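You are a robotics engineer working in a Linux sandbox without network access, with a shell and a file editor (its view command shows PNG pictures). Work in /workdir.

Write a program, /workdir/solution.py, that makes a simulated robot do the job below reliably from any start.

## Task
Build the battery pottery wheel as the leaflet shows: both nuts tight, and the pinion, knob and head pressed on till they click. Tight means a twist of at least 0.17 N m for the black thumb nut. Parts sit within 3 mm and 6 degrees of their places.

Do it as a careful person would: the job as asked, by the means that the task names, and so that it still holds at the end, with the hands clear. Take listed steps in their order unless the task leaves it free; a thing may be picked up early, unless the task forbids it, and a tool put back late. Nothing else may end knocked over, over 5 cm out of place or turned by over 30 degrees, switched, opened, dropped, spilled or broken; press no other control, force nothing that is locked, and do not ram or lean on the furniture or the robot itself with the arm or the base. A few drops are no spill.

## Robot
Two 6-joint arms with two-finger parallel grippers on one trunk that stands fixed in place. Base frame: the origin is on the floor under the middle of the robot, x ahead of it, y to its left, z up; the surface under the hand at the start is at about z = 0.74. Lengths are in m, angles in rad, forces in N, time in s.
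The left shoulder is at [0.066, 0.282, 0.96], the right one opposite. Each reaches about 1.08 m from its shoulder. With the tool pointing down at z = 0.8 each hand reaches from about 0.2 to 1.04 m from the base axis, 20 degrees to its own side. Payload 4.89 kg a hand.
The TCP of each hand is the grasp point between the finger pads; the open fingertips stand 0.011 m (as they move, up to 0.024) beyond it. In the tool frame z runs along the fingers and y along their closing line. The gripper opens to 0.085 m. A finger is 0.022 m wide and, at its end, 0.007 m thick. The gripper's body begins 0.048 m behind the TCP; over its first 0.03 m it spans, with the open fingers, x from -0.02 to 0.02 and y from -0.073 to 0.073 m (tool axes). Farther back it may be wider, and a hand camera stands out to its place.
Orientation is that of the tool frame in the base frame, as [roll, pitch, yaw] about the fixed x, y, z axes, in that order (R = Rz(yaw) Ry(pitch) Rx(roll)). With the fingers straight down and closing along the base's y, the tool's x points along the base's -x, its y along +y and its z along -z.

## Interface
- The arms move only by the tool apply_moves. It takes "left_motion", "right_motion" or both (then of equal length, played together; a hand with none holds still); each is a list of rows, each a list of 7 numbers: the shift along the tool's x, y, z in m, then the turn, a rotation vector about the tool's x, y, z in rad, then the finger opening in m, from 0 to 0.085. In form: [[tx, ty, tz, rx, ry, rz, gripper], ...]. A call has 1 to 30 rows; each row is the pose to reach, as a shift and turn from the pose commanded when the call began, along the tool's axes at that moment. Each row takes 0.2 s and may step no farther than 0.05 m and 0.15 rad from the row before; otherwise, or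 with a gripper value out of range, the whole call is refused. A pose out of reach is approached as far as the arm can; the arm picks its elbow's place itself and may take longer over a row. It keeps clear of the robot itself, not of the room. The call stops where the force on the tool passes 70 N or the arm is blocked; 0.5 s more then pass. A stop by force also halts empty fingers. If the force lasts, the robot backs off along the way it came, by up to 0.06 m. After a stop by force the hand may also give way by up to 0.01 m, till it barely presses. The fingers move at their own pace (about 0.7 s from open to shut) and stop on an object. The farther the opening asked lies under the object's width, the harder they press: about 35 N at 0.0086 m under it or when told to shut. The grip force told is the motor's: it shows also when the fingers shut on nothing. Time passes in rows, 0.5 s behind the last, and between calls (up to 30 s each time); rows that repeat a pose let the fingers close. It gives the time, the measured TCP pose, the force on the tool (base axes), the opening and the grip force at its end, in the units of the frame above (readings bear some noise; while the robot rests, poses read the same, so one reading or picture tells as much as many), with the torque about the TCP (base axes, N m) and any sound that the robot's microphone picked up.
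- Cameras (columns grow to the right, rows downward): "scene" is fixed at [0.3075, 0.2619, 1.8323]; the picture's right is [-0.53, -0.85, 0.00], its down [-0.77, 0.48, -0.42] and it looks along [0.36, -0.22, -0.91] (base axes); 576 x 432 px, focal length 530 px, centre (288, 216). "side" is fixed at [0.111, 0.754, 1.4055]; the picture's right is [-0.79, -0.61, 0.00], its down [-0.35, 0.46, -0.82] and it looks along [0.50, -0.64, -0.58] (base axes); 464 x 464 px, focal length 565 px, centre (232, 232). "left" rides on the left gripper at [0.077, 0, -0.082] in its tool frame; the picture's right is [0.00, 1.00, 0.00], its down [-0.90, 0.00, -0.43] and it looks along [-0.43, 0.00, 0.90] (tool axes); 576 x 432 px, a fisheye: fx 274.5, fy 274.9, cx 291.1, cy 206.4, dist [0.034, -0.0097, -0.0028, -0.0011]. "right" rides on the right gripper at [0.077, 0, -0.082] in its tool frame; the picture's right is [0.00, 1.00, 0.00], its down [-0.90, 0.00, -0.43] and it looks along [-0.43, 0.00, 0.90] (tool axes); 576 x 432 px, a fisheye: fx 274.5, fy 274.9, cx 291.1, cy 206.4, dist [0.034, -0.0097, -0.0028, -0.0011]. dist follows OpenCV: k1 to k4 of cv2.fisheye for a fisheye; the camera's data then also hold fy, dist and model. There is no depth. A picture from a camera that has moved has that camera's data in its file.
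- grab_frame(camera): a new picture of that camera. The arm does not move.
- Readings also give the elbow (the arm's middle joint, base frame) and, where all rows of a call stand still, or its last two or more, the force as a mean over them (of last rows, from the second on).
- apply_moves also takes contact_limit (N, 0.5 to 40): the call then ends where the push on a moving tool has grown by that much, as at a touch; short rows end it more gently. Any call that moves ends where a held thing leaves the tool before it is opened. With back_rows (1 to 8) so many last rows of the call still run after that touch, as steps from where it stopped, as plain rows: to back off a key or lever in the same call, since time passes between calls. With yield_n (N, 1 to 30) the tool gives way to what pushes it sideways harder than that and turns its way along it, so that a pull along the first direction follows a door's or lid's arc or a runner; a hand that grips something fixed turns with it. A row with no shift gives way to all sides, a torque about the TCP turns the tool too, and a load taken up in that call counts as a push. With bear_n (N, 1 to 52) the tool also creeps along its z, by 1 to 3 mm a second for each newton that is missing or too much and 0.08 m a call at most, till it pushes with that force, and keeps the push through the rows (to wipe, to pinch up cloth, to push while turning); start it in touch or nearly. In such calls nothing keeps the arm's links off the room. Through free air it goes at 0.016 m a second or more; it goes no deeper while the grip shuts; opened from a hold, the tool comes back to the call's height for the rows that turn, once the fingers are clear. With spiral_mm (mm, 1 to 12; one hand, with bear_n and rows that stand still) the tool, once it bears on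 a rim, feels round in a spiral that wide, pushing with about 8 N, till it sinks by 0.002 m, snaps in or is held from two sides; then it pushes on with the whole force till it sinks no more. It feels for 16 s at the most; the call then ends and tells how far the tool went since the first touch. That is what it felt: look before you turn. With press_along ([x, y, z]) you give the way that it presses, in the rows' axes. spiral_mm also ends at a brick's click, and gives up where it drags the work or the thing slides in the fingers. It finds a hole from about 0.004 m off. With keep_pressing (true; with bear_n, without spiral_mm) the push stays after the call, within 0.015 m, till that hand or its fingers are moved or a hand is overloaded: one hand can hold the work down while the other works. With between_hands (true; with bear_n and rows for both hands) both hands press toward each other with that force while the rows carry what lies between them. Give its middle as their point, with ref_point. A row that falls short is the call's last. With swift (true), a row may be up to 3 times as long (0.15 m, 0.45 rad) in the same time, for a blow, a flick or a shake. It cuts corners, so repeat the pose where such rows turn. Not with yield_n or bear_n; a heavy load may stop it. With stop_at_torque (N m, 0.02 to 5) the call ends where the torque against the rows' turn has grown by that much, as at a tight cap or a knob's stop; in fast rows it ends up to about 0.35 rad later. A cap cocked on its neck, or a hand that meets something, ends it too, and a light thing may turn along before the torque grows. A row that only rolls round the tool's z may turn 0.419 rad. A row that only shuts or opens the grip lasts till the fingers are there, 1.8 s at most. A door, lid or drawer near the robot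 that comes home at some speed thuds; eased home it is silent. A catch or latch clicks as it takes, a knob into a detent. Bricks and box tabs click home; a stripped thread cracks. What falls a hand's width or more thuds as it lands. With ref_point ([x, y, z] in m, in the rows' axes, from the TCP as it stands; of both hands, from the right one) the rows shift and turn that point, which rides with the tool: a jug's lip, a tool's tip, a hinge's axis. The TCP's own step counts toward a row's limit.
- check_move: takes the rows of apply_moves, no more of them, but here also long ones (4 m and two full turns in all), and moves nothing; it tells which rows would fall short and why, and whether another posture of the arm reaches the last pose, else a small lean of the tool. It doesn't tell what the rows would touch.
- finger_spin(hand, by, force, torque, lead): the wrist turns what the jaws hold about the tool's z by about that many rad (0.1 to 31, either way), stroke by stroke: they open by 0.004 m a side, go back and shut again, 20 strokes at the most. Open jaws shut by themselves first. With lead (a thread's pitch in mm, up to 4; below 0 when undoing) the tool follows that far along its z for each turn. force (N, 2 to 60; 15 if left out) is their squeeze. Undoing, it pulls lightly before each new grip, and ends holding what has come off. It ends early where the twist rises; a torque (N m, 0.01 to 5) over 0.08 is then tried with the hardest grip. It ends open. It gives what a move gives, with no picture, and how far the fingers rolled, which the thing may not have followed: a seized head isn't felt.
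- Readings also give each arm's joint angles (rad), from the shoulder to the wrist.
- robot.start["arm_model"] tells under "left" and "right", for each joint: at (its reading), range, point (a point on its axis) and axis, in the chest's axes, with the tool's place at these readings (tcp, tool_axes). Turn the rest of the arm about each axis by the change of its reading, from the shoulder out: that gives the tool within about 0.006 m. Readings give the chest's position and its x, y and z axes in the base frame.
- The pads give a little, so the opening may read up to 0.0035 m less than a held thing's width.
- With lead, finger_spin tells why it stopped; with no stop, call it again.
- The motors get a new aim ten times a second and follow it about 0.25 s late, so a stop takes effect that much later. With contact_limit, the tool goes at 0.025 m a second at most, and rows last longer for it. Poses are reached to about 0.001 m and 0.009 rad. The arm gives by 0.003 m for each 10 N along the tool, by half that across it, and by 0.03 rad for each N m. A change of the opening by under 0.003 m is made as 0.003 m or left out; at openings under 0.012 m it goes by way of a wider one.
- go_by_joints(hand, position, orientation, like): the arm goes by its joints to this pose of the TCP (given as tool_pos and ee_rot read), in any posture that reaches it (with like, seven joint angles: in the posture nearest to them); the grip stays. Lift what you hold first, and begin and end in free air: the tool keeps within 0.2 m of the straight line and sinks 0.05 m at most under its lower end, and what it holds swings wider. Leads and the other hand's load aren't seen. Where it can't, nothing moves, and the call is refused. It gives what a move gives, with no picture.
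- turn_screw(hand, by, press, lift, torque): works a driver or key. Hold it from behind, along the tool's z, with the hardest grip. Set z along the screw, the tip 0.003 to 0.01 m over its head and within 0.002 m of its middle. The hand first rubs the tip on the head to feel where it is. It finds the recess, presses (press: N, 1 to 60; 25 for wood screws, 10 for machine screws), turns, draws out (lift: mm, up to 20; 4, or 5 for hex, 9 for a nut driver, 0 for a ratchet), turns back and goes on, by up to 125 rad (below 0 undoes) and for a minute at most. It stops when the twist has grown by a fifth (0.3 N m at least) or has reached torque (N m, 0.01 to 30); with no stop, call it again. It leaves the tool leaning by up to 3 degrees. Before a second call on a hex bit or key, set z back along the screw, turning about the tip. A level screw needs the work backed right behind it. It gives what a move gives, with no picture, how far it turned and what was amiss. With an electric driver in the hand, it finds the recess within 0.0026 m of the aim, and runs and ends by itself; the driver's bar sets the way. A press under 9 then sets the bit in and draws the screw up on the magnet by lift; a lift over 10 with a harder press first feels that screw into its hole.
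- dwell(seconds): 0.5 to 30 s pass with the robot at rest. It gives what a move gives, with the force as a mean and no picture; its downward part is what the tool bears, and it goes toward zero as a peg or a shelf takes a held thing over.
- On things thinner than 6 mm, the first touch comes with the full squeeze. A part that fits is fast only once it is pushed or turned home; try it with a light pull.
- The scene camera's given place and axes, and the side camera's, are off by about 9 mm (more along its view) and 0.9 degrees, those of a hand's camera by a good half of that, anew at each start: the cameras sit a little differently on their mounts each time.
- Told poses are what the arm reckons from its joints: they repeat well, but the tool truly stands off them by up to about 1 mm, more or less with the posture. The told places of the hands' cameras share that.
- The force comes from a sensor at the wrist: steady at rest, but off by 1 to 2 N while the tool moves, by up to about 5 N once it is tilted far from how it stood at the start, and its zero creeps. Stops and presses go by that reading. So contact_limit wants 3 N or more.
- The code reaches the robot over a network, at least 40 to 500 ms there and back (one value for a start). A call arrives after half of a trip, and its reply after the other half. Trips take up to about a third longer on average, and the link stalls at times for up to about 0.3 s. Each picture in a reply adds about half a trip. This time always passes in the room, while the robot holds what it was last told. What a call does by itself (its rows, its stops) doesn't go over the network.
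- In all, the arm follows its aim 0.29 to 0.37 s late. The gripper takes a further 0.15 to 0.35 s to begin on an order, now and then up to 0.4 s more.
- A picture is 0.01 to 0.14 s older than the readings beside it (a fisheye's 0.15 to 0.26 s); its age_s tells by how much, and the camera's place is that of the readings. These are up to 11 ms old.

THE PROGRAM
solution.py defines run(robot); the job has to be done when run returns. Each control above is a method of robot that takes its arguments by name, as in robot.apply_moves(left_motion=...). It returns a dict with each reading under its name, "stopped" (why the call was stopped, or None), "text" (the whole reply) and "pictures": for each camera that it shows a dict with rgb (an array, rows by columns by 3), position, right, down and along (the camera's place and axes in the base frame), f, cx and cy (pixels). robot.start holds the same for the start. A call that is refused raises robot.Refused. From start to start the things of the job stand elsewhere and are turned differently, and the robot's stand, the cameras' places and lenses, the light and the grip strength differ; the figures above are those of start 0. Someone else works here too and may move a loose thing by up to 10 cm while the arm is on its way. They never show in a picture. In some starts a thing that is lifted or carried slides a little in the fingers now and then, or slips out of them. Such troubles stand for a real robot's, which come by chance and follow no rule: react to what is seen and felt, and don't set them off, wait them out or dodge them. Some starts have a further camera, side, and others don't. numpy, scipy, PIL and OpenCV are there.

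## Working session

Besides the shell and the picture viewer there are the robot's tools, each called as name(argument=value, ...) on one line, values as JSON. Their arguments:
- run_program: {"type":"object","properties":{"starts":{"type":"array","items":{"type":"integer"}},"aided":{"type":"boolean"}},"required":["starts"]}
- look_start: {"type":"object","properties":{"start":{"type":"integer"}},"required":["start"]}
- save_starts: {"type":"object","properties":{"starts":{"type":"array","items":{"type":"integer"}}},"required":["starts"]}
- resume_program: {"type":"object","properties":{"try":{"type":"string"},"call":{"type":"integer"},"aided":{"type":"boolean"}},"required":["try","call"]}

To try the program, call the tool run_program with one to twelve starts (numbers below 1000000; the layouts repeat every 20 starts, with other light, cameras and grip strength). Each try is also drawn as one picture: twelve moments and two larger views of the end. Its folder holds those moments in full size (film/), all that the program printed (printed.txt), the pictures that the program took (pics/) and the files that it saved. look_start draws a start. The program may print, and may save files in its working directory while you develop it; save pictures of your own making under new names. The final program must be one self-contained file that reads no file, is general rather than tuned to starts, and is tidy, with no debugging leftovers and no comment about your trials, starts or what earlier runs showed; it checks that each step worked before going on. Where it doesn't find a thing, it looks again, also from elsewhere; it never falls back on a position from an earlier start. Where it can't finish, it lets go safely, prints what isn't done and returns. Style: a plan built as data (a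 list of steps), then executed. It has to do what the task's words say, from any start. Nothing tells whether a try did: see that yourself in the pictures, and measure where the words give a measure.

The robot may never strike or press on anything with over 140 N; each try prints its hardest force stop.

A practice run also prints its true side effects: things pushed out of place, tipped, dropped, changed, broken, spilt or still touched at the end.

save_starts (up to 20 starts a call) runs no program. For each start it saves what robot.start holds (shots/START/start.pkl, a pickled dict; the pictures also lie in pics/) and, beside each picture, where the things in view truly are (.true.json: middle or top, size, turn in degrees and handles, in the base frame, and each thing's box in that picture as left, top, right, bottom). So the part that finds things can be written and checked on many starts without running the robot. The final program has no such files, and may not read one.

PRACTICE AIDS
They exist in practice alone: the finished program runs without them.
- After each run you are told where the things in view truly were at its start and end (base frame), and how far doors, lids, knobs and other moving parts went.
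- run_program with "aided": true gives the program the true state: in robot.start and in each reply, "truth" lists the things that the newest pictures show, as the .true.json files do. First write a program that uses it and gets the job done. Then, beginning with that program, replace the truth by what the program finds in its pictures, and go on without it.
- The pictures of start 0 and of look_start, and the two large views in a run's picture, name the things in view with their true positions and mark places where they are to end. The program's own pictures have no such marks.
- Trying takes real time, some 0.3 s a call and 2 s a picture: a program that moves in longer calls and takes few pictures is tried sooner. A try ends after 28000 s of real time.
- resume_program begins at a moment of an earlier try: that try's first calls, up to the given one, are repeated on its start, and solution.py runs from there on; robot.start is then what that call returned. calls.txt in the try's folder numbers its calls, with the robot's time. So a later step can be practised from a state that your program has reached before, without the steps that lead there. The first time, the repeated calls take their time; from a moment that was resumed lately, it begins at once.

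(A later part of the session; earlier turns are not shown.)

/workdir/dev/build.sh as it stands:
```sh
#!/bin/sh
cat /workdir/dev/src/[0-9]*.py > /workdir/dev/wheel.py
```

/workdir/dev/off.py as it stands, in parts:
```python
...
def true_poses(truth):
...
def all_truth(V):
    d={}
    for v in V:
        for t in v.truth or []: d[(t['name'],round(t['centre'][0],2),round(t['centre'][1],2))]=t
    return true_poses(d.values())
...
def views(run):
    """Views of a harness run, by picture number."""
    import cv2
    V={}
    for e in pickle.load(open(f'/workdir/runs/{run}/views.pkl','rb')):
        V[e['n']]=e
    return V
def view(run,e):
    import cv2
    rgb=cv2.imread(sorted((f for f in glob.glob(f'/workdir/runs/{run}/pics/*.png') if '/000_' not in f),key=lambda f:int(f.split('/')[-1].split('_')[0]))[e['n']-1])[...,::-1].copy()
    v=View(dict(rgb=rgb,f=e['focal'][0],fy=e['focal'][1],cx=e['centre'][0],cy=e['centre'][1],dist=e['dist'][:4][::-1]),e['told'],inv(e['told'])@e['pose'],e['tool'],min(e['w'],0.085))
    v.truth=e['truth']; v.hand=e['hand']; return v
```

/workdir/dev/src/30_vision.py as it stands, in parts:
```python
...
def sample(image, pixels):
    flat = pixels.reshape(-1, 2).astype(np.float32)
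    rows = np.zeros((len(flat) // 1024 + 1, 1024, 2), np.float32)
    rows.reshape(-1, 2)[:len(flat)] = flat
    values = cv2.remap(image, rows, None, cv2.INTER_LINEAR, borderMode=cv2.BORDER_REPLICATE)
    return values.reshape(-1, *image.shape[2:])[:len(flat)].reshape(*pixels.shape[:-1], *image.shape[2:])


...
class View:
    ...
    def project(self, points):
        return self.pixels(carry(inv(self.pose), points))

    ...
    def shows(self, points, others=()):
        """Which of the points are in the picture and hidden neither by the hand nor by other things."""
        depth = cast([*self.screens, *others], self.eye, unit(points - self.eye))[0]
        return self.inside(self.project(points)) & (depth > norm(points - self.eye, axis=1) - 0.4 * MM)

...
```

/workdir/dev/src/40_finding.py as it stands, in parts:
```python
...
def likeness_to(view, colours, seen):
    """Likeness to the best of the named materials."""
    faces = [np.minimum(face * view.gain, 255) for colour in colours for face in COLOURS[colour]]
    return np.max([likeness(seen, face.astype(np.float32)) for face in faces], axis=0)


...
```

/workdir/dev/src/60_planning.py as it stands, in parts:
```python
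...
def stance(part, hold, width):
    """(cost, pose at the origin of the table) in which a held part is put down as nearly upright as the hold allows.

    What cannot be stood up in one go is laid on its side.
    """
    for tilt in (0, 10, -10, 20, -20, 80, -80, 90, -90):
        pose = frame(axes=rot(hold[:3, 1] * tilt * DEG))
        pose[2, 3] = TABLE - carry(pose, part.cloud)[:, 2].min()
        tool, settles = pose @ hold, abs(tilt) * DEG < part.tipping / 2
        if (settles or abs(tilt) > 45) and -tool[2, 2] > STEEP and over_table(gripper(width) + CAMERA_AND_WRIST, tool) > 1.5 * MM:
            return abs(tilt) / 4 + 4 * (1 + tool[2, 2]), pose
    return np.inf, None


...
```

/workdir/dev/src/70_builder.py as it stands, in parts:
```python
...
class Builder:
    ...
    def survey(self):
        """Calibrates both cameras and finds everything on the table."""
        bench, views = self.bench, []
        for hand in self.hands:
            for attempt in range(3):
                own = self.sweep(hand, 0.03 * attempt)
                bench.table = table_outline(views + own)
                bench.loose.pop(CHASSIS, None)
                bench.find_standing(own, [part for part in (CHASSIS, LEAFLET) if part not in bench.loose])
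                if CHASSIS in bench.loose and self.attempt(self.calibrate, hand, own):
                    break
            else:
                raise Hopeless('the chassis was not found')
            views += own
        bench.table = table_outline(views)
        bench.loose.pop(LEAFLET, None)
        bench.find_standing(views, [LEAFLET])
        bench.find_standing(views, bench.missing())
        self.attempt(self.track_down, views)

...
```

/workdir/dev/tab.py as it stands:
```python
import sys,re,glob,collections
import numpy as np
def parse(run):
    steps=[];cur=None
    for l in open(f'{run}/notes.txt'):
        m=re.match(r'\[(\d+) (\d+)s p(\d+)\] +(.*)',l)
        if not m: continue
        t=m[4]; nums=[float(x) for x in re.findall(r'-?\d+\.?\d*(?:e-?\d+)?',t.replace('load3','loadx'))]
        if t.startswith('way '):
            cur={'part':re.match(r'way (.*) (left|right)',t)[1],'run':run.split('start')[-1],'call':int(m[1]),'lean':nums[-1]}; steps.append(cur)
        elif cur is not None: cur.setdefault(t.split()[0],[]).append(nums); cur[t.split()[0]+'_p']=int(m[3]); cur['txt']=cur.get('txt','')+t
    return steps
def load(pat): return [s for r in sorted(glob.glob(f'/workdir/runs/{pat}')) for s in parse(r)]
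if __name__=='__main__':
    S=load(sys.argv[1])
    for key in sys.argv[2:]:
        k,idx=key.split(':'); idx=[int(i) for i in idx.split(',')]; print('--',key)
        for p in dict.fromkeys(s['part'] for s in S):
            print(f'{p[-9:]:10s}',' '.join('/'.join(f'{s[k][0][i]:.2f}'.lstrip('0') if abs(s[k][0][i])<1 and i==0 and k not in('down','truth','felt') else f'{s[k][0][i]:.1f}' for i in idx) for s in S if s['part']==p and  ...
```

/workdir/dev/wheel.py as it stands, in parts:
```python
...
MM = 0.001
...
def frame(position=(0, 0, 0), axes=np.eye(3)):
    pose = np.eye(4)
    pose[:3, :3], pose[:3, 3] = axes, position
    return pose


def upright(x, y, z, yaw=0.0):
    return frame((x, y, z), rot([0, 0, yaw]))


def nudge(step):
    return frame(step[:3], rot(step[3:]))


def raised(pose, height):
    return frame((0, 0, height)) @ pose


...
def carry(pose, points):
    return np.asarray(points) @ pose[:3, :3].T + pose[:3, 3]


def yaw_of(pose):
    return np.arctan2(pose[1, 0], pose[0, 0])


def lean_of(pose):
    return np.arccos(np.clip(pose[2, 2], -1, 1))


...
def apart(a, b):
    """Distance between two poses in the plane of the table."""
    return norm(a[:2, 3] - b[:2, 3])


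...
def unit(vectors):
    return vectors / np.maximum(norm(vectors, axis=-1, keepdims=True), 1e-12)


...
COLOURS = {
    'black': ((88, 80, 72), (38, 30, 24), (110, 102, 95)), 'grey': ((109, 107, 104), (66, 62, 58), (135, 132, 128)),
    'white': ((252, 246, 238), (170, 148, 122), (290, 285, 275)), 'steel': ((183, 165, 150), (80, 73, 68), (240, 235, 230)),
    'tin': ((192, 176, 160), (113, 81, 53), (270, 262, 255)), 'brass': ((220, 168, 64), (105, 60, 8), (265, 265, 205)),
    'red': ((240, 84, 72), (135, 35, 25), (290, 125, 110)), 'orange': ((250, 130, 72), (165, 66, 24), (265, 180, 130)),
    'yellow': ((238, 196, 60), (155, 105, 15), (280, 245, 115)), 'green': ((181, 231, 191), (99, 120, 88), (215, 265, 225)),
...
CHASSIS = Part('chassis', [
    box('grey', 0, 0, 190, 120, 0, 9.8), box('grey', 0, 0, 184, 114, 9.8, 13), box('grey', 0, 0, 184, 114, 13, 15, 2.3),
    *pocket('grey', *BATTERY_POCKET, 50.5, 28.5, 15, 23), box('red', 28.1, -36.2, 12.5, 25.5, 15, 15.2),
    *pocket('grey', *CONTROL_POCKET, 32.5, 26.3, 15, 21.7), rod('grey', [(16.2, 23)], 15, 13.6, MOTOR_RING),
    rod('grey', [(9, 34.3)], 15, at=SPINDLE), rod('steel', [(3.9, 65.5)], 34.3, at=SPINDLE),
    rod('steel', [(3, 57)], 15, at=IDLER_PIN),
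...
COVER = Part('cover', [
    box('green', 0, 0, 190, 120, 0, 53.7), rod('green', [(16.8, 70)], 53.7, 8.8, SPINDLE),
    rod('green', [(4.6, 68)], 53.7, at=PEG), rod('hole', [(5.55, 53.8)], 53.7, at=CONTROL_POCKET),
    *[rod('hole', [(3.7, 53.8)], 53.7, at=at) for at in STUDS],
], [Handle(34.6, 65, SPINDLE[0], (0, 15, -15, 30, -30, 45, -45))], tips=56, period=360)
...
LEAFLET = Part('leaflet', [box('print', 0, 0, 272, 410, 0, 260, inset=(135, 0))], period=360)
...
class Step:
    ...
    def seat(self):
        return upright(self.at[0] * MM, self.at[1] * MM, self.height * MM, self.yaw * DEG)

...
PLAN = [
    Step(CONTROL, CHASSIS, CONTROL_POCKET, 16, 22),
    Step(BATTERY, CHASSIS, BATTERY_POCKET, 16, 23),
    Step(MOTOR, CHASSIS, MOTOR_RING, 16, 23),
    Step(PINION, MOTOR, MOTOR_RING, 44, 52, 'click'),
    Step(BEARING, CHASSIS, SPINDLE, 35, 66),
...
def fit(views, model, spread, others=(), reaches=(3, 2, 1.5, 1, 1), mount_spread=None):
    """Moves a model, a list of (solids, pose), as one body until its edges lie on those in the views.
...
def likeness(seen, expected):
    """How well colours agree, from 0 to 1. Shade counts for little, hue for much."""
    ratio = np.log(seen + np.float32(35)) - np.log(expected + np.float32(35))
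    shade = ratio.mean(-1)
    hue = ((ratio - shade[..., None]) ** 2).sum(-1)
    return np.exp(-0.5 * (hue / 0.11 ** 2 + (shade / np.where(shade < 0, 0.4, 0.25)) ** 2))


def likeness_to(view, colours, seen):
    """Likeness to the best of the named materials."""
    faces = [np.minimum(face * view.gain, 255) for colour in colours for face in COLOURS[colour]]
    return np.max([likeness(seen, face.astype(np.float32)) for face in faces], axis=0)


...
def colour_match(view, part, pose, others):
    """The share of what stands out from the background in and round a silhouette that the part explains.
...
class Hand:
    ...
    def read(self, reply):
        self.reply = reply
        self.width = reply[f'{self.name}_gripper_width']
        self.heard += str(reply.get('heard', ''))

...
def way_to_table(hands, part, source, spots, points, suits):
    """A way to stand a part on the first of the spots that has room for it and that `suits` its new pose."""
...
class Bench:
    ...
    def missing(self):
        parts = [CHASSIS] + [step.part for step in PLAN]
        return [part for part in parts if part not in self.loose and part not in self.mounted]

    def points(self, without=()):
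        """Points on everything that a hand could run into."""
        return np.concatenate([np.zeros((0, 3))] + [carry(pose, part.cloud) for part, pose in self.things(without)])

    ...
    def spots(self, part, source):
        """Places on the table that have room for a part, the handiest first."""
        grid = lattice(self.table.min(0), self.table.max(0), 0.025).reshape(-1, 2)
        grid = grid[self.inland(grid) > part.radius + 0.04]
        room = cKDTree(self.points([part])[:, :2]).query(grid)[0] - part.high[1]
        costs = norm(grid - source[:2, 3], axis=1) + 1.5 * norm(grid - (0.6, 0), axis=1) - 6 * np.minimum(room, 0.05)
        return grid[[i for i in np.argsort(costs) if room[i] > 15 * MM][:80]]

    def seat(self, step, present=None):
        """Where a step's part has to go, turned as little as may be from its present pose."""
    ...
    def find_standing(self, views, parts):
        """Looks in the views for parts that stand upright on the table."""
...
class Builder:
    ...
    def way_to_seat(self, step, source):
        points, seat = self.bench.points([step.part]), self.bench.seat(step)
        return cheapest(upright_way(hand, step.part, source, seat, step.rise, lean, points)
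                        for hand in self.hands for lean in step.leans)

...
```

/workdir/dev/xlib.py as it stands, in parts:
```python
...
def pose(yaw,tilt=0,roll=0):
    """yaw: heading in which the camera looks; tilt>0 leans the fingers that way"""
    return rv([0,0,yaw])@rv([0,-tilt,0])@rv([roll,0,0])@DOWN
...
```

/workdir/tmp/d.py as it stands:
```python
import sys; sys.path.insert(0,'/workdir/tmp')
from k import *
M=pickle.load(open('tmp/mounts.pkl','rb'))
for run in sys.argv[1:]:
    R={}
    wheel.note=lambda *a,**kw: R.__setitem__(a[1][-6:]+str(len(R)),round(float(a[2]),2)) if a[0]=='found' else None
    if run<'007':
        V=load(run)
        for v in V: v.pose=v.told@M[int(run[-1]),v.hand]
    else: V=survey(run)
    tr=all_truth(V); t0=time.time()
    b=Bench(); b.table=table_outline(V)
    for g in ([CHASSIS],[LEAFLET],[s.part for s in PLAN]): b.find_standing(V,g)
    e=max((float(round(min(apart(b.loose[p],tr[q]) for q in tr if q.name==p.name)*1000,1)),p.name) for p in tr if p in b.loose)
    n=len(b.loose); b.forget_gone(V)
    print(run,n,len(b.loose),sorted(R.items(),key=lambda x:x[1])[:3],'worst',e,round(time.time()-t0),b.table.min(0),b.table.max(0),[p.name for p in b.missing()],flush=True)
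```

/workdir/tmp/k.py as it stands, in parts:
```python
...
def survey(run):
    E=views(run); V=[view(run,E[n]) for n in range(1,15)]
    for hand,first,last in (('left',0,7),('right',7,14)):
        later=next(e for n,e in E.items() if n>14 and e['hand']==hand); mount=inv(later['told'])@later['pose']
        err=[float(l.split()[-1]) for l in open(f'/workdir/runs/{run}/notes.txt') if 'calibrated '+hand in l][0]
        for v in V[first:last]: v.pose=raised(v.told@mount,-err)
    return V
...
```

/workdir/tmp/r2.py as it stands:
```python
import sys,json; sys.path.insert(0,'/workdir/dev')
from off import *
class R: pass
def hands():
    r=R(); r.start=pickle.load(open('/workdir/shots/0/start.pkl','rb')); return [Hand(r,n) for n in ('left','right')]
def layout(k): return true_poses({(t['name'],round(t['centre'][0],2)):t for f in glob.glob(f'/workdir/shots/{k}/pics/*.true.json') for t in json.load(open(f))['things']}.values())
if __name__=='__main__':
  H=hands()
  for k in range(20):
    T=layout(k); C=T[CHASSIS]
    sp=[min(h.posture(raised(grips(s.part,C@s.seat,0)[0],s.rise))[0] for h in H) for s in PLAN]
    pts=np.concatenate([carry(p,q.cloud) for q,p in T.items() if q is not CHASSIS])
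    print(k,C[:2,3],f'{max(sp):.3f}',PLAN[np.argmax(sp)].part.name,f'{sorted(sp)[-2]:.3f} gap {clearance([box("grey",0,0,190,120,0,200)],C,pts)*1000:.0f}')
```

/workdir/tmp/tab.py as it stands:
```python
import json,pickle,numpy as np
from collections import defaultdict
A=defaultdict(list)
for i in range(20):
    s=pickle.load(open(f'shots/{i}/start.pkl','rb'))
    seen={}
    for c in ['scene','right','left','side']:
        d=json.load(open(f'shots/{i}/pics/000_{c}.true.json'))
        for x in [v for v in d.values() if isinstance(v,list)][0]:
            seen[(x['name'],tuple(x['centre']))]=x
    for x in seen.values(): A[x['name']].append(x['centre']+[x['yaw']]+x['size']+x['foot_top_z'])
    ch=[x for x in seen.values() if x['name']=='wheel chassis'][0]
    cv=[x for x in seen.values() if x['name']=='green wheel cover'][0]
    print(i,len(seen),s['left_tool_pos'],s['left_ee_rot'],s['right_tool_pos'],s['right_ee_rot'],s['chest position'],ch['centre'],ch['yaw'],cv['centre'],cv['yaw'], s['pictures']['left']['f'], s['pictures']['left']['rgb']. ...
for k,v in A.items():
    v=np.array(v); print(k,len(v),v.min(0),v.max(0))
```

View /workdir/tmp/a.png

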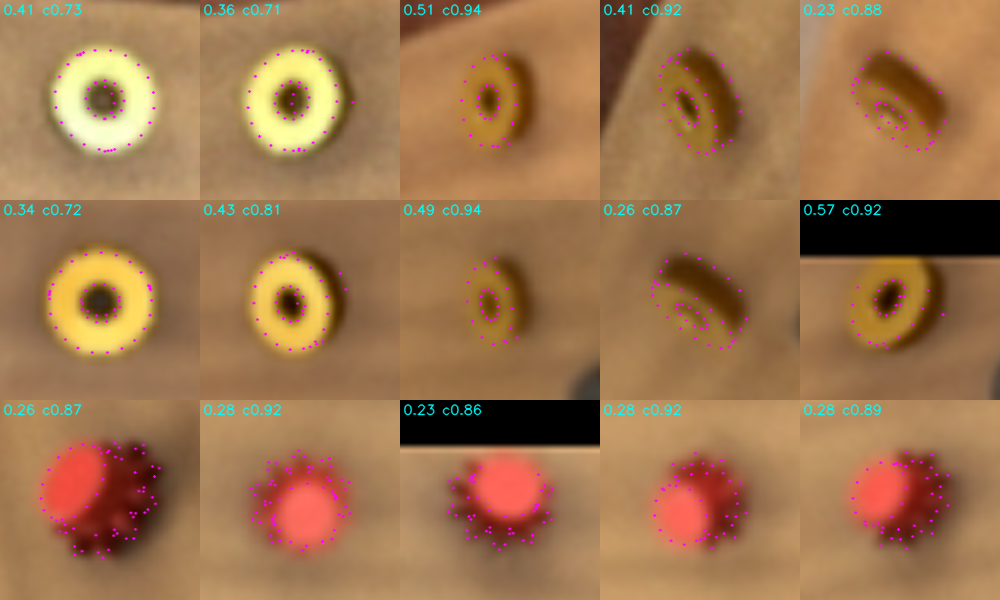

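```bash
cd /workdir && cat > tmp/e.py <<'E'
import sys; sys.path.insert(0,'/workdir/tmp')
from k import *
np.set_printoptions(precision=0)
for run in ('009_start8','008_start2','009_start3','009_start10','009_start9'):
    part=BEARING
    V=survey(run); tr=all_truth(V); p=tr[part]; out=[]
    for v in V:
        pts=carry(p,[(0.008,0,0.009),(-0.008,0,0.009),(0,0.008,0.009),(0,-0.008,0.009)])
        if not v.shows(pts).all() or unit(v.eye-p[:3,3])[2]<0.7: continue
        c=np.median(sample(v.rgb.astype(np.float32),v.project(pts)),0)
        out.append(f'{unit(v.eye-p[:3,3])[2]:.2f} {c/v.gain} f{likeness_to(v,["brass"],c):.2f} w{likeness(c,WOOD*v.gain):.2f}')
    print(run,*out,sep=' | ')
E
python tmp/e.py
```

```text
009_start8 | 0.97 [248. 237. 171.] f0.57 w0.06 | 0.90 [250. 234. 140.] f0.07 w0.14
008_start2 | 0.99 [215. 165.  66.] f0.95 w0.02 | 0.81 [230. 183.  78.] f0.78 w0.04
009_start3 | 0.74 [185. 132.  47.] f0.86 w0.01 | 0.91 [204. 149.  49.] f0.78 w0.00 | 0.70 [179. 130.  47.] f0.87 w0.01 | 0.86 [203. 146.  40.] f0.38 w0.00 | 0.81 [187. 135.  46.] f0.83 w0.00 | 0.75 [196. 139.  41.] f0.52 w0.00
009_start10 | 0.71 [225. 169.  69.] f0.95 w0.02 | 0.97 [245. 251. 250.] f0.44 w0.00 | 0.88 [206. 149.  50.] f0.79 w0.00 | 0.73 [188. 133.  36.] f0.43 w0.00 | 0.93 [254. 260. 241.] f0.58 w0.00 | 0.86 [205. 150.  53.] f0.92 w0.00
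009_start9 | 0.84 [186. 133.  44.] f0.76 w0.00 | 0.77 [189. 135.  39.] f0.48 w0.00 | 0.71 [176. 127.  44.] f0.83 w0.00 | 0.91 [204. 149.  48.] f0.75 w0.00 | 0.71 [160. 116.  43.] f0.75 w0.01 | 0.94 [216. 161.  56.] f0.90 w0.00
```

```bash
cd /workdir && python - <<'E'
def sub(path,a,b,n=1):
    s=open(path).read(); assert s.count(a)>=1,(path,a); open(path,'w').write(s.replace(a,b) if n==0 else s.replace(a,b,n))
sub('dev/src/40_finding.py',"""    faces = [np.minimum(face * view.gain, 255) for colour in colours for face in COLOURS[colour]]
    return np.max([likeness(seen, face.astype(np.float32)) for face in faces], axis=0)
""","""    blends = np.array([(0, 1, 0), (0.5, 0.5, 0), (1, 0, 0), (0.6, 0, 0.4), (0.2, 0, 0.8), (-0.2, 0, 1.2)])
    faces = np.minimum(np.concatenate([blends @ COLOURS[colour] for colour in colours]) * view.gain, 255)
    return np.max([likeness(seen, face) for face in faces.astype(np.float32)], axis=0)
""")
sub('dev/src/70_builder.py',"        bench.find_standing(views, bench.missing())\n","        for _ in range(2):\n            bench.find_standing(views, bench.missing())\n")
sub('tmp/d.py',"for g in ([CHASSIS],[LEAFLET],[s.part for s in PLAN]): b.find_standing(V,g)","for g in ([CHASSIS],[LEAFLET],[s.part for s in PLAN]): b.find_standing(V,g)\n    m1=[p.name for p in b.missing()]; b.find_standing(V,b.missing())")
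sub('tmp/d.py',"b.table.min(0),b.table.max(0),","m1,")
E
sh dev/build.sh; (python tmp/d.py 009_start{3,4,5,6,7} 008_start1 006_start0 > tmp/o1 2>&1 &  python tmp/d.py 009_start{8,9,10} 008_start2 006_start{1,2,5} > tmp/o2 2>&1; wait); cat tmp/o1 tmp/o2
```

```text
009_start3 18 18 [('pinion17', 0.25), ('r gear16', 0.27), ('d knob15', 0.35)] worst (2.2, 'slip pan') 35 [] []
009_start4 18 18 [('pinion16', 0.21), ('r gear17', 0.21), ('l head15', 0.25)] worst (1.3, 'thumb nut') 33 [] []
009_start5 18 18 [('pinion17', 0.2), ('r gear16', 0.23), ('e gear15', 0.33)] worst (1.4, 'speed knob') 29 [] []
009_start6 18 18 [('pinion17', 0.2), ('l head16', 0.23), ('r gear15', 0.24)] worst (2.5, 'thumb nut') 32 [] []
009_start7 18 18 [('e post17', 0.23), ('r gear15', 0.26), ('pinion16', 0.26)] worst (2.5, 'thumb nut') 36 [] []
008_start1 18 18 [('earing17', 0.33), ('r gear16', 0.34), ('pinion15', 0.35)] worst (1.9, 'slip pan') 34 [] []
006_start0 18 18 [('pinion17', 0.25), ('r gear16', 0.3), ('motor15', 0.37)] worst (1.6, 'slip pan') 31 [] []
009_start8 18 18 [('pinion17', 0.29), ('r gear15', 0.37), ('earing16', 0.37)] worst (1.6, 'speed knob') 36 [] []
009_start9 18 18 [('pinion17', 0.24), ('r gear16', 0.25), ('l head15', 0.27)] worst (1.9, 'thrust bearing') 34 [] []
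009_start10 18 18 [('r gear17', 0.27), ('l head16', 0.28), ('pinion15', 0.29)] worst (2.1, 'slip pan') 27 [] []
008_start2 18 18 [('r gear16', 0.18), ('pinion17', 0.18), ('earing15', 0.24)] worst (3.4, 'thrust bearing') 32 [] []
006_start1 18 18 [('earing17', 0.22), ('pinion16', 0.32), ('l head15', 0.34)] worst (1.6, 'idler gear') 36 [] []
006_start2 17 17 [('e gear16', 0.29), ('pinion15', 0.3), ('l head14', 0.32)] worst (1.5, 'speed knob') 37 ['idler gear'] ['idler gear']
006_start5 18 18 [('r gear17', 0.17), ('pinion16', 0.22), ('e gear15', 0.35)] worst (1.5, 'idler gear') 33 [] []
```

```bash
cd /workdir && cat > tmp/r3.py <<'E'
import sys; sys.path.insert(0,'/workdir/tmp')
from r2 import *
wheel.note=lambda *a,**k:None
def builder(k):
    r=R(); r.start=pickle.load(open('/workdir/shots/0/start.pkl','rb')); B=Builder(r); T=layout(k)
    things=[t for f in glob.glob(f'/workdir/shots/{k}/pics/*.true.json') for t in json.load(open(f))['things']]
    B.bench.loose={p:upright(*q[:2,3],TABLE,yaw_of(q)) for p,q in T.items()}
    x=max(carry(q,p.cloud)[:,0].max() for p,q in T.items()); x0=min(q[0,3] for q in T.values())-0.04
    B.bench.loose[LEAFLET]=upright(x0+0.58,T[CHASSIS][1,3],TABLE)
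    B.bench.table=np.array([(x0,-0.6),(x0+0.7,-0.6),(x0+0.7,0.6),(x0,0.6)])
    return B
def restand(B,step):
    part=step.part; source=B.bench.loose[part]
    return way_to_table(B.hands,part,source,B.bench.spots(part,source),B.bench.points([part]),lambda pose: lean_of(pose)>45*DEG or B.way_to_seat(step,upright(*pose[:2,3],TABLE,yaw_of(pose))).cost<np.inf)
if __name__=='__main__':
  for k in map(int,sys.argv[1:]):
    B=builder(k); b=B.bench; out=[]
    for s in PLAN:
        if s.part in b.loose:
            t0=time.time()
            if B.way_to_seat(s,b.seat(s)).cost==np.inf: out.append(f'PULL {s.part.name}')
            elif B.way_to_seat(s,b.loose[s.part]).cost==np.inf:
                w=restand(B,s); out.append(f'relay {s.part.name[-6:]} '+(f'{w.width*1000:.0f} {np.degrees(np.arccos(-w.pick[2,2])):.0f} {w.place[:2,3]}' if w.hand else 'FAIL')+f' {time.time()-t0:.0f}s')
            del b.loose[s.part]
        b.mounted[s.part]=s.seat
    print(k,out,flush=True)
E
(python tmp/r3.py 0 1 2 3 4 5 6 7 8 9 > tmp/o1 2>&1 &  python tmp/r3.py 10 11 12 13 14 15 16 17 18 19 > tmp/o2 2>&1; wait); cat tmp/o1 tmp/o2
```

```text
0 []
1 []
2 []
3 []
4 []
5 ['PULL thumb nut']
6 []
7 []
8 []
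9 ['relay ontrol 30 10 [0.59 0.  ] 5s']
10 []
11 []
12 []
13 []
14 []
15 []
16 []
17 ['relay mb nut 25 0 [0.61 0.  ] 2s']
18 []
19 []
```

```bash
cd /workdir && cat > tmp/r4.py <<'E'
import sys; sys.path.insert(0,'/workdir/tmp')
from r3 import *
rng=np.random.default_rng(int(sys.argv[1]))
T={CONTROL:[(90,0),(90,90)],BATTERY:[(90,0),(90,90)],MOTOR:[(90,0)],PINION:[(118,0),(180,0)],BEARING:[(90,0)],SLEEVE:[(90,0)],IDLER:[(140,0),(180,0)],SPINDLE_GEAR:[(118,0)],COVER:[(90,90)],KNOB:[(90,0),(180,0)],NUTS[0]:[(90,0)],PAN:[(180,0)],HEAD:[(33,0),(180,0)],POST:[(90,0)],GUIDE_ARM:[(90,90),(180,0)]}
B=builder(int(sys.argv[1])); b=B.bench
for s in PLAN:
    p=s.part; out=[]
    for tilt,spin in T.get(p,[]):
        b.loose.pop(p,None); pts=b.points()
        while True:
            P=upright(*(b.loose[CHASSIS][:2,3]+rng.uniform(-0.2,0.2,2)*(0.5,1)),0,rng.uniform(0,6.3))@frame(axes=rot([0,tilt*DEG,0]))@upright(0,0,0,spin*DEG)
            P[2,3]=TABLE-carry(P,p.cloud)[:,2].min()
            if cKDTree(pts[:,:2]).query(carry(P,p.cloud)[:,:2])[0].min()>0.012: break
        b.loose[p]=P; t0=time.time(); w=restand(B,s)
        out.append(f'{tilt}/{spin}: '+(f'w{w.width*1000:.0f} pick {np.degrees(np.arccos(-w.pick[2,2])):.0f} place {np.degrees(np.arccos(-w.place[2,2])):.0f} -> {np.degrees(lean_of(w.place@inv(w.pick)@P)):.0f}' if w.hand else 'FAIL')+f' {time.time()-t0:.0f}s')
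    b.loose.pop(p,None); b.mounted[p]=s.seat
    print(p.name,out,flush=True)
E
(python tmp/r4.py 0 > tmp/o1 2>&1 &  python tmp/r4.py 7 > tmp/o2 2>&1; wait); cat tmp/o1 tmp/o2
```

```text
speed control ['90/0: w8 pick 40 place 50 -> 0 1s', '90/90: w30 pick 20 place 60 -> 10 1s']
battery pack ['90/0: w26 pick 30 place 60 -> 0 1s', '90/90: w48 pick 10 place 60 -> 20 1s']
motor ['90/0: w26 pick 40 place 40 -> 10 1s']
pinion ['118/0: w23 pick 38 place 60 -> 20 1s', '180/0: w23 pick 40 place 60 -> 80 1s']
thrust bearing ['90/0: w24 pick 30 place 10 -> 80 1s']
spacer sleeve ['90/0: w15 pick 50 place 40 -> 0 1s']
idler gear ['140/0: w36 pick 20 place 40 -> 80 1s', '180/0: w36 pick 40 place 60 -> 80 1s']
spindle gear ['118/0: w16 pick 48 place 50 -> 20 2s']
cover ['90/90: w35 pick 60 place 30 -> 0 1s']
speed knob ['90/0: w26 pick 50 place 30 -> 10 1s', '180/0: w26 pick 60 place 30 -> 90 0s']
thumb nut ['90/0: w25 pick 10 place 20 -> 80 1s']
thumb nut []
slip pan ['180/0: FAIL 0s']
wheel head ['33/0: w56 pick 19 place 40 -> 0 3s', '180/0: w16 pick 60 place 40 -> 80 1s']
guide post ['90/0: w19 pick 30 place 60 -> 0 1s']
guide arm ['90/90: w66 pick 10 place 60 -> 20 1s', '180/0: w21 pick 60 place 40 -> 80 0s']
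speed control ['90/0: w24 pick 40 place 40 -> 10 2s', '90/90: w30 pick 40 place 40 -> 10 1s']
battery pack ['90/0: w26 pick 10 place 60 -> 20 1s', '90/90: w48 pick 50 place 40 -> 0 1s']
motor ['90/0: w26 pick 30 place 60 -> 0 1s']
pinion ['118/0: w23 pick 8 place 30 -> 80 0s', '180/0: w23 pick 40 place 60 -> 80 1s']
thrust bearing ['90/0: w24 pick 20 place 60 -> 10 1s']
spacer sleeve ['90/0: w15 pick 20 place 60 -> 10 1s']
idler gear ['140/0: w36 pick 10 place 50 -> 80 1s', '180/0: w36 pick 40 place 60 -> 80 1s']
spindle gear ['118/0: w16 pick 58 place 50 -> 10 2s']
cover ['90/90: FAIL 1s']
speed knob ['90/0: w26 pick 10 place 60 -> 20 1s', '180/0: w26 pick 60 place 30 -> 90 0s']
thumb nut ['90/0: w25 pick 30 place 50 -> 10 1s']
thumb nut []
slip pan ['180/0: FAIL 0s']
wheel head ['33/0: w56 pick 13 place 20 -> 0 3s', '180/0: w16 pick 40 place 60 -> 80 1s']
guide post ['90/0: w19 pick 30 place 40 -> 80 1s']
guide arm ['90/90: w66 pick 20 place 50 -> 20 0s', '180/0: w21 pick 40 place 60 -> 80 0s']
```

```bash
cd /workdir && sed -i 's/for tilt in (0, 10, -10, 20, -20, 80, -80, 90, -90):/for tilt in (0, 10, -10, 20, -20, 30, -30, 80, -80, 90, -90):/' dev/src/60_planning.py && sh dev/build.sh && cat > tmp/h.py <<'E'
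import sys; sys.path.insert(0,'/workdir/dev')
from off import *
import tab,re
P={s.part.name:s.part for s in PLAN}
def pairs():
    for s in tab.load('009*'):
        if 'load' not in s: continue
        run=f"009_start{s['run']}"; E=views(run); h=np.array(s['held'][0][-6:])/1000
        yield P[s['part']],view(run,E[s['held_p']]),view(run,E[s['load_p']]),nudge(h),s['run']
if __name__=='__main__':
  R={}
  for part,a,v,held,run in pairs():
    pose=v.tool@held; tr=true_poses(v.truth); others=[(p.solids,T) for p,T in tr.items() if p.name!=part.name and apart(T,pose)<0.15 and (p is not COVER or True)]
    colour_match(v,part,pose,others)
    fits=[fit([v],[(part.solids,raised(pose,-slide*MM))],[0,0,0.003,0,0,0],others) for slide in (0,3,6)]
    f,s=max(fits,key=lambda r:r[1])
    R.setdefault(part.name,[]).append(f'{(f-pose)[2,3]*1000:.1f}({s*100:.0f})')
  for k in R: print(k[-8:],*R[k][:16])
E
python tmp/h.py
```

```text
 control 0.2(28) -0.2(33) -4.1(18) -0.3(28) -0.2(26) -0.2(28) -0.1(33) -0.5(20)
ery pack -0.4(57) 0.1(63) 0.0(65) 0.9(55) -0.2(68) -0.3(56) -0.3(62) 0.0(59)
motor -0.4(24) -0.1(30) 0.0(27) -0.7(27) -0.4(24) 0.2(24) -0.1(29) -0.3(28)
pinion 0.2(40) 0.0(29) -0.1(25) 0.2(43) 0.4(20) 0.1(40) 0.2(38) 0.4(33)
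r sleeve 0.2(56) 0.2(34) 0.3(40) 0.3(37) 0.0(44) 0.3(48) -0.2(30) 0.1(45)
ler gear 0.3(28) 0.2(20) -0.2(34) -0.0(27) 0.4(36) 0.3(27) -0.7(18) 0.2(22)
dle gear 0.6(28) 0.2(24) 0.6(25) 0.5(22) 0.6(30) 1.0(26) 0.5(21) 0.3(23)
cover 0.6(59) 0.3(50) 0.3(30) 0.0(62) 0.1(48) 0.8(43) 0.2(52) 0.8(50)
eed knob -0.2(23) -0.3(26) 0.2(26) 0.0(14) -0.3(27) -0.1(21) -2.4(18) -0.2(31)
humb nut 0.0(64) -0.1(54) -0.1(50) -0.1(52) -0.0(50) -0.0(47) -0.2(48) 0.0(52) -0.0(50) 0.3(50) -0.1(55) -0.2(49) -0.0(44) -0.1(54) -0.1(51)
slip pan 0.5(45) 0.3(45) 0.8(26) 0.6(44) 1.1(33) 0.5(35) 1.2(29) 1.4(28)
eel head 0.1(46) -0.0(40) -0.2(44) 0.2(51) 0.2(52) -0.1(48)
ide post 0.2(46) 0.3(29) -0.1(42) 0.0(32) 0.2(30) 0.2(41) -1.1(32) -0.1(30)
uide arm -0.0(46) 0.6(42) -0.2(38) -0.3(25) 0.3(35) 0.1(45) 0.4(22) 0.3(44)
 bearing 0.2(63) -0.0(57) 0.1(58) 0.2(58) 0.2(67) 0.1(61)
```

run_program(starts=[0,2,5,9], aided=true)

```text
start 0: the program ran to its end; ended at 714 s after 322 calls; force stops 0; side effects: none; picture: runs/011_start0/film.png
truly, at the start (base frame, m): wheel chassis middle [0.569, 0.11, 0.776], turned 97.0 degrees; battery pack middle [0.738, 0.106, 0.749], turned 12.0 degrees; blue speed control middle [0.623, 0.287, 0.77], turned -102.0 degrees; motor middle [0.7, 0.2, 0.758], turned -8.0 degrees; black spacer sleeve middle [0.476, 0.27, 0.754], turned -172.0 degrees; brass thrust bearing middle [0.606, -0.035, 0.744], turned -60.0 degrees; yellow idler gear middle [0.532, -0.098, 0.748], turned -154.0 degrees; spindle gear middle [0.624, -0.174, 0.763], turned 170.0 degrees; green wheel cover middle [0.7, 0.445, 0.775], turned -10.0 degrees; purple slip pan middle [0.786, -0.339, 0.753], turned 98.0 degrees; teal guide post middle [0.704, 0.044, 0.771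], turned -4.0 degrees; teal guide arm middle [0.542, -0.349, 0.747], turned 35.0 degrees; red pinion middle [0.648, -0.088, 0.748], turned -59.0 degrees; black thumb nut middle [0.456, -0.251, 0.746], turned 171.0 degrees; black thumb nut middle [0.582, -0.251, 0.746], turned -81.0 degrees; white speed knob middle [0.556, 0.301, 0.748], turned 132.0 degrees
truly, at the end (base frame, m): wheel chassis middle [0.569, 0.11, 0.776], turned 97.0 degrees; battery pack middle [0.604, 0.124, 0.765], turned 97.0 degrees; blue speed control middle [0.591, 0.176, 0.786], turned 97.0 degrees; motor middle [0.542, 0.134, 0.774], turned -92.0 degrees; black spacer sleeve middle [0.545, 0.162, 0.77], turned 150.0 degrees; brass thrust bearing middle [0.574, 0.076, 0.779], turned -38.0 degrees; yellow idler gear middle [0.532, -0.098, 0.748], turned -154.0 degrees; spindle gear middle [0.624, -0.174, 0.763], turned 170.0 degrees; green wheel cover middle [0.7, 0.445, 0.775], turned -10.0 degrees; purple slip pan middle [0.786, -0.339, 0.753], turned 98.0 degrees; teal guide post middle [0.704, 0.044, 0.771], turned -4.0 degrees; teal guide arm middle [0.542, -0.349, 0.747], turned 35.0 degrees; red pinion middle [0.542, 0.134, 0.792], turned -80.0 degrees; black thumb nut middle [0.456, -0.251, 0.746], turned 171.0 degrees; black thumb nut middle [0.582, -0.251, 0.746], turned -81.0 degrees; white speed knob middle [0.556, 0.301, 0.748], turned 132.0 degrees
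Stopped: the spacer sleeve was not found. Not put in: spacer sleeve, idler gear, spindle gear, cover, speed knob, thumb nut, thumb nut, slip pan, wheel head, guide post, guide arm.
sim 713.5 real 965 cpu 89 pics 118

start 2: the program ran to its end; ended at 534 s after 238 calls; force stops 0; side effects: none; picture: runs/011_start2/film.png
truly, at the start (base frame, m): wheel chassis middle [0.69, -0.05, 0.776], turned -90.0 degrees; battery pack middle [0.57, 0.302, 0.749], turned -169.0 degrees; blue speed control middle [0.524, 0.215, 0.77], turned -146.0 degrees; motor middle [0.813, 0.027, 0.758], turned -63.0 degrees; black spacer sleeve middle [0.752, -0.181, 0.754], turned 29.0 degrees; brass thrust bearing middle [0.553, -0.396, 0.744], turned -86.0 degrees; yellow idler gear middle [0.536, -0.135, 0.748], turned 121.0 degrees; spindle gear middle [0.828, -0.134, 0.763], turned -50.0 degrees; green wheel cover middle [0.759, 0.195, 0.775], turned -97.0 degrees; purple slip pan middle [0.884, -0.392, 0.753], turned 90.0 degrees; teal guide post middle [0.816, -0.196, 0.771], turned 94.0 degrees; teal guide arm middle [0.738, -0.371, 0.747], turned -107.0 degrees; red pinion middle [0.597, 0.17, 0.748], turned -107.0 degrees; black thumb nut middle [0.785, -0.267, 0.746], turned 83.0 degrees; black thumb nut middle [0.588, -0.35, 0.746], turned 79.0 degrees; white speed knob middle [0.725, 0.379, 0.748], turned -42.0 degrees
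truly, at the end (base frame, m): wheel chassis middle [0.69, -0.05, 0.776], turned -90.0 degrees; battery pack middle [0.57, 0.302, 0.749], turned -169.0 degrees; blue speed control middle [0.58, 0.073, 0.77], turned 164.0 degrees; motor middle [0.813, 0.027, 0.758], turned -63.0 degrees; black spacer sleeve middle [0.752, -0.181, 0.754], turned 29.0 degrees; brass thrust bearing middle [0.553, -0.396, 0.744], turned -86.0 degrees; yellow idler gear middle [0.536, -0.135, 0.748], turned 121.0 degrees; spindle gear middle [0.828, -0.134, 0.763], turned -50.0 degrees; green wheel cover middle [0.759, 0.195, 0.775], turned -97.0 degrees; purple slip pan middle [0.884, -0.392, 0.753], turned 90.0 degrees; teal guide post middle [0.816, -0.196, 0.771], turned 94.0 degrees; teal guide arm middle [0.738, -0.371, 0.747], turned -107.0 degrees; red pinion middle [0.597, 0.17, 0.748], turned -107.0 degrees; black thumb nut middle [0.785, -0.267, 0.746], turned 83.0 degrees; black thumb nut middle [0.588, -0.35, 0.746], turned 79.0 degrees; white speed knob middle [0.725, 0.379, 0.748], turned -42.0 degrees
Stopped: the speed control could not be put in. Not put in: speed control, battery pack, motor, pinion, thrust bearing, spacer sleeve, idler gear, spindle gear, cover, speed knob, thumb nut, thumb nut, slip pan, wheel head, guide post, guide arm.
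sim 533.7 real 708 cpu 115 pics 85

start 5: the program ran to its end; ended at 1138 s after 438 calls; force stops 0; side effects: pw nut0 on the floor; picture: runs/011_start5/film.png
truly, at the start (base frame, m): wheel chassis middle [0.795, -0.035, 0.776], turned -2.0 degrees; battery pack middle [0.67, 0.098, 0.749], turned 34.0 degrees; blue speed control middle [0.807, 0.117, 0.77], turned 120.0 degrees; motor middle [0.759, 0.209, 0.758], turned -75.0 degrees; black spacer sleeve middle [0.618, -0.365, 0.754], turned 33.0 degrees; brass thrust bearing middle [0.684, -0.159, 0.744], turned 41.0 degrees; yellow idler gear middle [0.874, 0.146, 0.748], turned -146.0 degrees; spindle gear middle [0.692, -0.397, 0.763], turned -142.0 degrees; green wheel cover middle [0.779, 0.349, 0.775], turned -164.0 degrees; purple slip pan middle [0.934, -0.326, 0.753], turned -131.0 degrees; teal guide post middle [0.593, -0.132, 0.771], turned -32.0 degrees; teal guide arm middle [0.656, -0.287, 0.747], turned -113.0 degrees; red pinion middle [0.758, 0.106, 0.748], turned -70.0 degrees; black thumb nut middle [0.613, -0.015, 0.746], turned -80.0 degrees; black thumb nut middle [0.758, -0.307, 0.746], turned 95.0 degrees; white speed knob middle [0.587, 0.085, 0.748], turned -118.0 degrees
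truly, at the end (base frame, m): wheel chassis middle [0.57, 0.044, 0.775], turned -24.0 degrees; battery pack middle [0.564, 0.007, 0.763], turned -24.0 degrees; blue speed control middle [0.614, -0.009, 0.786], turned 155.0 degrees; motor middle [0.605, 0.055, 0.774], turned -69.0 degrees; black spacer sleeve middle [0.578, 0.059, 0.769], turned 39.0 degrees; brass thrust bearing middle [0.538, 0.058, 0.777], turned -13.0 degrees; yellow idler gear middle [0.577, 0.059, 0.791], turned -135.0 degrees; spindle gear middle [0.537, 0.058, 0.805], turned -139.0 degrees; green wheel cover middle [0.569, 0.045, 0.784], turned -24.0 degrees; purple slip pan middle [0.934, -0.326, 0.753], turned -131.0 degrees; teal guide post middle [0.593, -0.132, 0.771], turned -32.0 degrees; teal guide arm middle [0.656, -0.287, 0.747], turned -113.0 degrees; red pinion middle [0.604, 0.055, 0.792], turned -80.0 degrees; black thumb nut middle [0.327, 0.01, 0.006], turned -52.0 degrees; black thumb nut middle [0.66, 0.052, 0.813], turned 95.0 degrees; white speed knob middle [0.613, -0.009, 0.815], turned -158.0 degrees
Stopped: the thumb nut was not found. Not put in: thumb nut, slip pan, wheel head, guide post, guide arm.
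sim 1137.7 real 1757 cpu 117 pics 159

start 9: the program ran to its end; ended at 973 s after 346 calls; force stops 0; side effects: none; picture: runs/011_start9/film.png
truly, at the start (base frame, m): wheel chassis middle [0.764, 0.043, 0.776], turned -95.0 degrees; battery pack middle [0.63, -0.079, 0.749], turned -150.0 degrees; blue speed control middle [0.823, 0.217, 0.77], turned -50.0 degrees; motor middle [0.696, 0.271, 0.758], turned 134.0 degrees; black spacer sleeve middle [0.725, -0.211, 0.754], turned 123.0 degrees; brass thrust bearing middle [0.871, -0.063, 0.744], turned -165.0 degrees; yellow idler gear middle [0.888, 0.156, 0.748], turned 83.0 degrees; spindle gear middle [0.655, 0.207, 0.763], turned 80.0 degrees; green wheel cover middle [0.873, 0.353, 0.775], turned 97.0 degrees; purple slip pan middle [0.832, -0.37, 0.753], turned -79.0 degrees; teal guide post middle [0.854, -0.143, 0.771], turned 50.0 degrees; teal guide arm middle [0.774, -0.256, 0.747], turned 73.0 degrees; red pinion middle [0.601, 0.077, 0.748], turned 71.0 degrees; black thumb nut middle [0.609, -0.163, 0.746], turned -157.0 degrees; black thumb nut middle [0.831, -0.278, 0.746], turned -59.0 degrees; white speed knob middle [0.561, 0.209, 0.748], turned 9.0 degrees
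truly, at the end (base frame, m): wheel chassis middle [0.763, 0.042, 0.776], turned -95.0 degrees; battery pack middle [0.726, 0.036, 0.765], turned -95.0 degrees; motor middle [0.785, 0.013, 0.774], turned 25.0 degrees; black spacer sleeve middle [0.78, 0.038, 0.77], turned -136.0 degrees; brass thrust bearing middle [0.766, 0.077, 0.779], turned -82.0 degrees; yellow idler gear middle [0.78, 0.039, 0.792], turned -1.0 degrees; spindle gear middle [0.766, 0.077, 0.807], turned 57.0 degrees; green wheel cover middle [0.764, 0.042, 0.786], turned -95.0 degrees; purple slip pan middle [0.767, 0.077, 0.818], turned -54.0 degrees; teal guide post middle [0.794, 0.004, 0.836], turned 135.0 degrees; teal guide arm middle [0.786, 0.025, 0.857], turned 110.0 degrees; red pinion middle [0.785, 0.013, 0.792], turned 23.0 degrees; black thumb nut middle [0.725, 0.126, 0.811], turned -158.0 degrees; black thumb nut middle [0.801, -0.042, 0.811], turned -123.0 degrees; white speed knob middle [0.728, -0.017, 0.816], turned 4.0 degrees; orange throwing head middle [0.766, 0.077, 0.834], turned 166.0 degrees
The pottery wheel is built.
sim 973.4 real 1845 cpu 103 pics 113
```

```bash
cd /workdir
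echo == 0; grep -n -A22 "way spacer" runs/011_start0/notes.txt | cut -c1-170 | head -34; echo == 2; sed -n '21,48p' runs/011_start2/notes.txt | cut -c1-170
```

```text
== 0
106:[149 332s p46] way spacer sleeve left 5.51 0
107-[152 342s p47] see spacer sleeve 0 [-0.4 -0.8 0. 0. 0. 0. ]
108-[152 342s p47] TROUBLE the spacer sleeve is not where it should be
109-[161 359s p50] chassis 0.49 [ 1.1 -0.7 0. 0. 0. 2.8]
110-[161 359s p50] trace spacer sleeve [519. 333.8 759. ]
111-[168 375s p53] identify [517.8 335.6 759. ] spacer sleeve 0.53 [517.9 334.2 740. 0. 0. -0. ]
112-[168 375s p53] found spacer sleeve 0.53 [517.9 334.2 740. 0. 0. -0. ]
113:[168 375s p53] way spacer sleeve left 5.55 0
114-[170 382s p54] see spacer sleeve 0.56 [-0.4 -0. 0. 0. 0. 0. ]
115-[173 386s p55] held 0.47 0.0148 [ -0.2  0.3 39.2 -405.7 -3113.8  1.4]
116-[174 391s p55] TROUBLE the spacer sleeve is not where it should be
117-[183 406s p58] chassis 0.54 [-0.1 0.4 0. 0. 0. -2.7]
118-[183 406s p58] trace spacer sleeve [430.3 97.6 783. ]
119-[190 423s p61] identify [444. 132.3 843. ] spacer sleeve 0.003158 [ 446.9 150.8 850.4 875.2 433. -1906.5]
120-[190 423s p61] trace spacer sleeve [460.3 19.6 870. ]
121-[197 441s p64] identify [462. 54.3 870. ] spacer sleeve 0.005264 [ 463.9 74. 886.7 871.7 1011.2 -1315.5]
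122-[197 441s p64] trace spacer sleeve [451.3 13.6 840. ]
123-[204 458s p67] identify [462. 48.3 870. ] spacer sleeve 0.003774 [ 463.7 73.2 881.1 1145.7 1162.7 -1553.1]
124-[221 491s p75] chassis 0.50 [-0.6 0.2 0. 0. 0. 1.7]
125-[221 491s p75] trace spacer sleeve [ 450. -530. 810.7]
126-[227 506s p78] identify [ 448.7 -537.3 852. ] spacer sleeve 0.004251 [ 456.5 -559.8 860.1 -1171.2 1079. 1446.7]
127-[227 506s p78] trace spacer sleeve [ 456.7 -510. 857.3]
128-[234 523s p81] identify [ 443.4 -541.3 813. ] spacer sleeve 0.003259 [ 448.3 -562.2 804.1 236.1 768.1 -379.7]
129-[234 523s p81] trace spacer sleeve [ 603.3 -543.3 777.3]
130-[241 539s p84] identify [ 566.1 -541.6 870. ] spacer sleeve 0.01116 [ 563.9 -540.9 871.7 512.2 569.6 -1474.1]
131-[259 572s p92] chassis 0.51 [-0.1 -0.4 0. 0. 0. 0.7]
132-[259 572s p92] trace spacer sleeve [ 443.3 -523.3 804. ]
133-[265 588s p95] identify [ 445.1 -533.6 855. ] spacer sleeve 0.004452 [ 450.6 -527.6 862.8 987.4 906.5 -1295.8]
134-[265 588s p95] trace spacer sleeve [ 596.7 -543.3 770.7]
135-[272 604s p98] identify [ 559.4 -541.6 867. ] spacer sleeve 0.0107 [ 552.3 -542.1 875.4 -6.5 1476.6 5.8]
== 2
[30 61s p14] found thrust bearing 0.19 [ 556.4 -396.6 740.  0.  0.  0. ]
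[30 61s p14] found idler gear 0.15 [ 536.5 -136.6 740.  0.  0. 114. ]
[30 61s p14] chassis 0.43 [ 0.2 -0.5 0. 0. 0. -5.7]
[30 61s p14] way speed control left 7.31 0
[33 98s p15] see speed control 0.49 [ 0.6 -1.2 0. 0. 0. -14.9]
[36 104s p16] held 0.42 0.0239 [ -0.5 -0.6 33.6 -1.5 -3141.  9. ]
[37 107s p16] TROUBLE the speed control is not where it should be
[46 120s p19] chassis 0.50 [ 0.5 0.1 0. 0. 0. -4.8]
[46 120s p19] trace speed control [577.5 74.1 744. ]
[53 135s p22] identify [579.3 72.9 750. ] speed control 0.40 [ 578.7 72.8 799.5 -3101. 446.7 -34.9]
[53 135s p22] found speed control 0.40 [ 578.7 72.8 799.5 -3101. 446.7 -34.9]
[53 135s p22] relay speed control left 0.024 51.20 50.00 [555.5 27.9 766.3]
[56 147s p23] see speed control 0 [ -12.5 1.1 -5.4 6. -22.2 -175.7]
[56 147s p23] TROUBLE the speed control is not where it should be
[66 163s p26] chassis 0.51 [0.4 0.5 0. 0. 0. 0.7]
[66 163s p26] trace speed control [579.7 73.8 744. ]
[73 178s p29] identify [578.5 72.6 750. ] speed control 0.38 [ 578.7 72.9 799.5 -3101.6 445.8 -25.7]
[73 178s p29] found speed control 0.38 [ 578.7 72.9 799.5 -3101.6 445.8 -25.7]
[73 178s p29] relay speed control left 0.024 50.87 50.00 [555.5 27.9 766.3]
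[76 190s p30] see speed control 0 [ -12.6 1.9 -3. 192.4 -169.2 -170.9]
[76 190s p30] TROUBLE the speed control is not where it should be
[86 206s p33] chassis 0.49 [-0.2 -0.4 0. 0. 0. 0.3]
[86 206s p33] trace speed control [576.7 73.9 750. ]
[93 221s p36] identify [578.5 72.7 750. ] speed control 0.45 [ 578.9 72.9 799.5 -3104.1 440.1 -31.8]
[93 221s p36] found speed control 0.45 [ 578.9 72.9 799.5 -3104.1 440.1 -31.8]
[93 221s p36] relay speed control left 0.024 51.10 50.00 [555.5 27.9 766.3]
[96 232s p37] see speed control 0 [ -7. 0.9 -5.9 156. 33.5 -42.1]
[96 232s p37] TROUBLE the speed control is not where it should be
```

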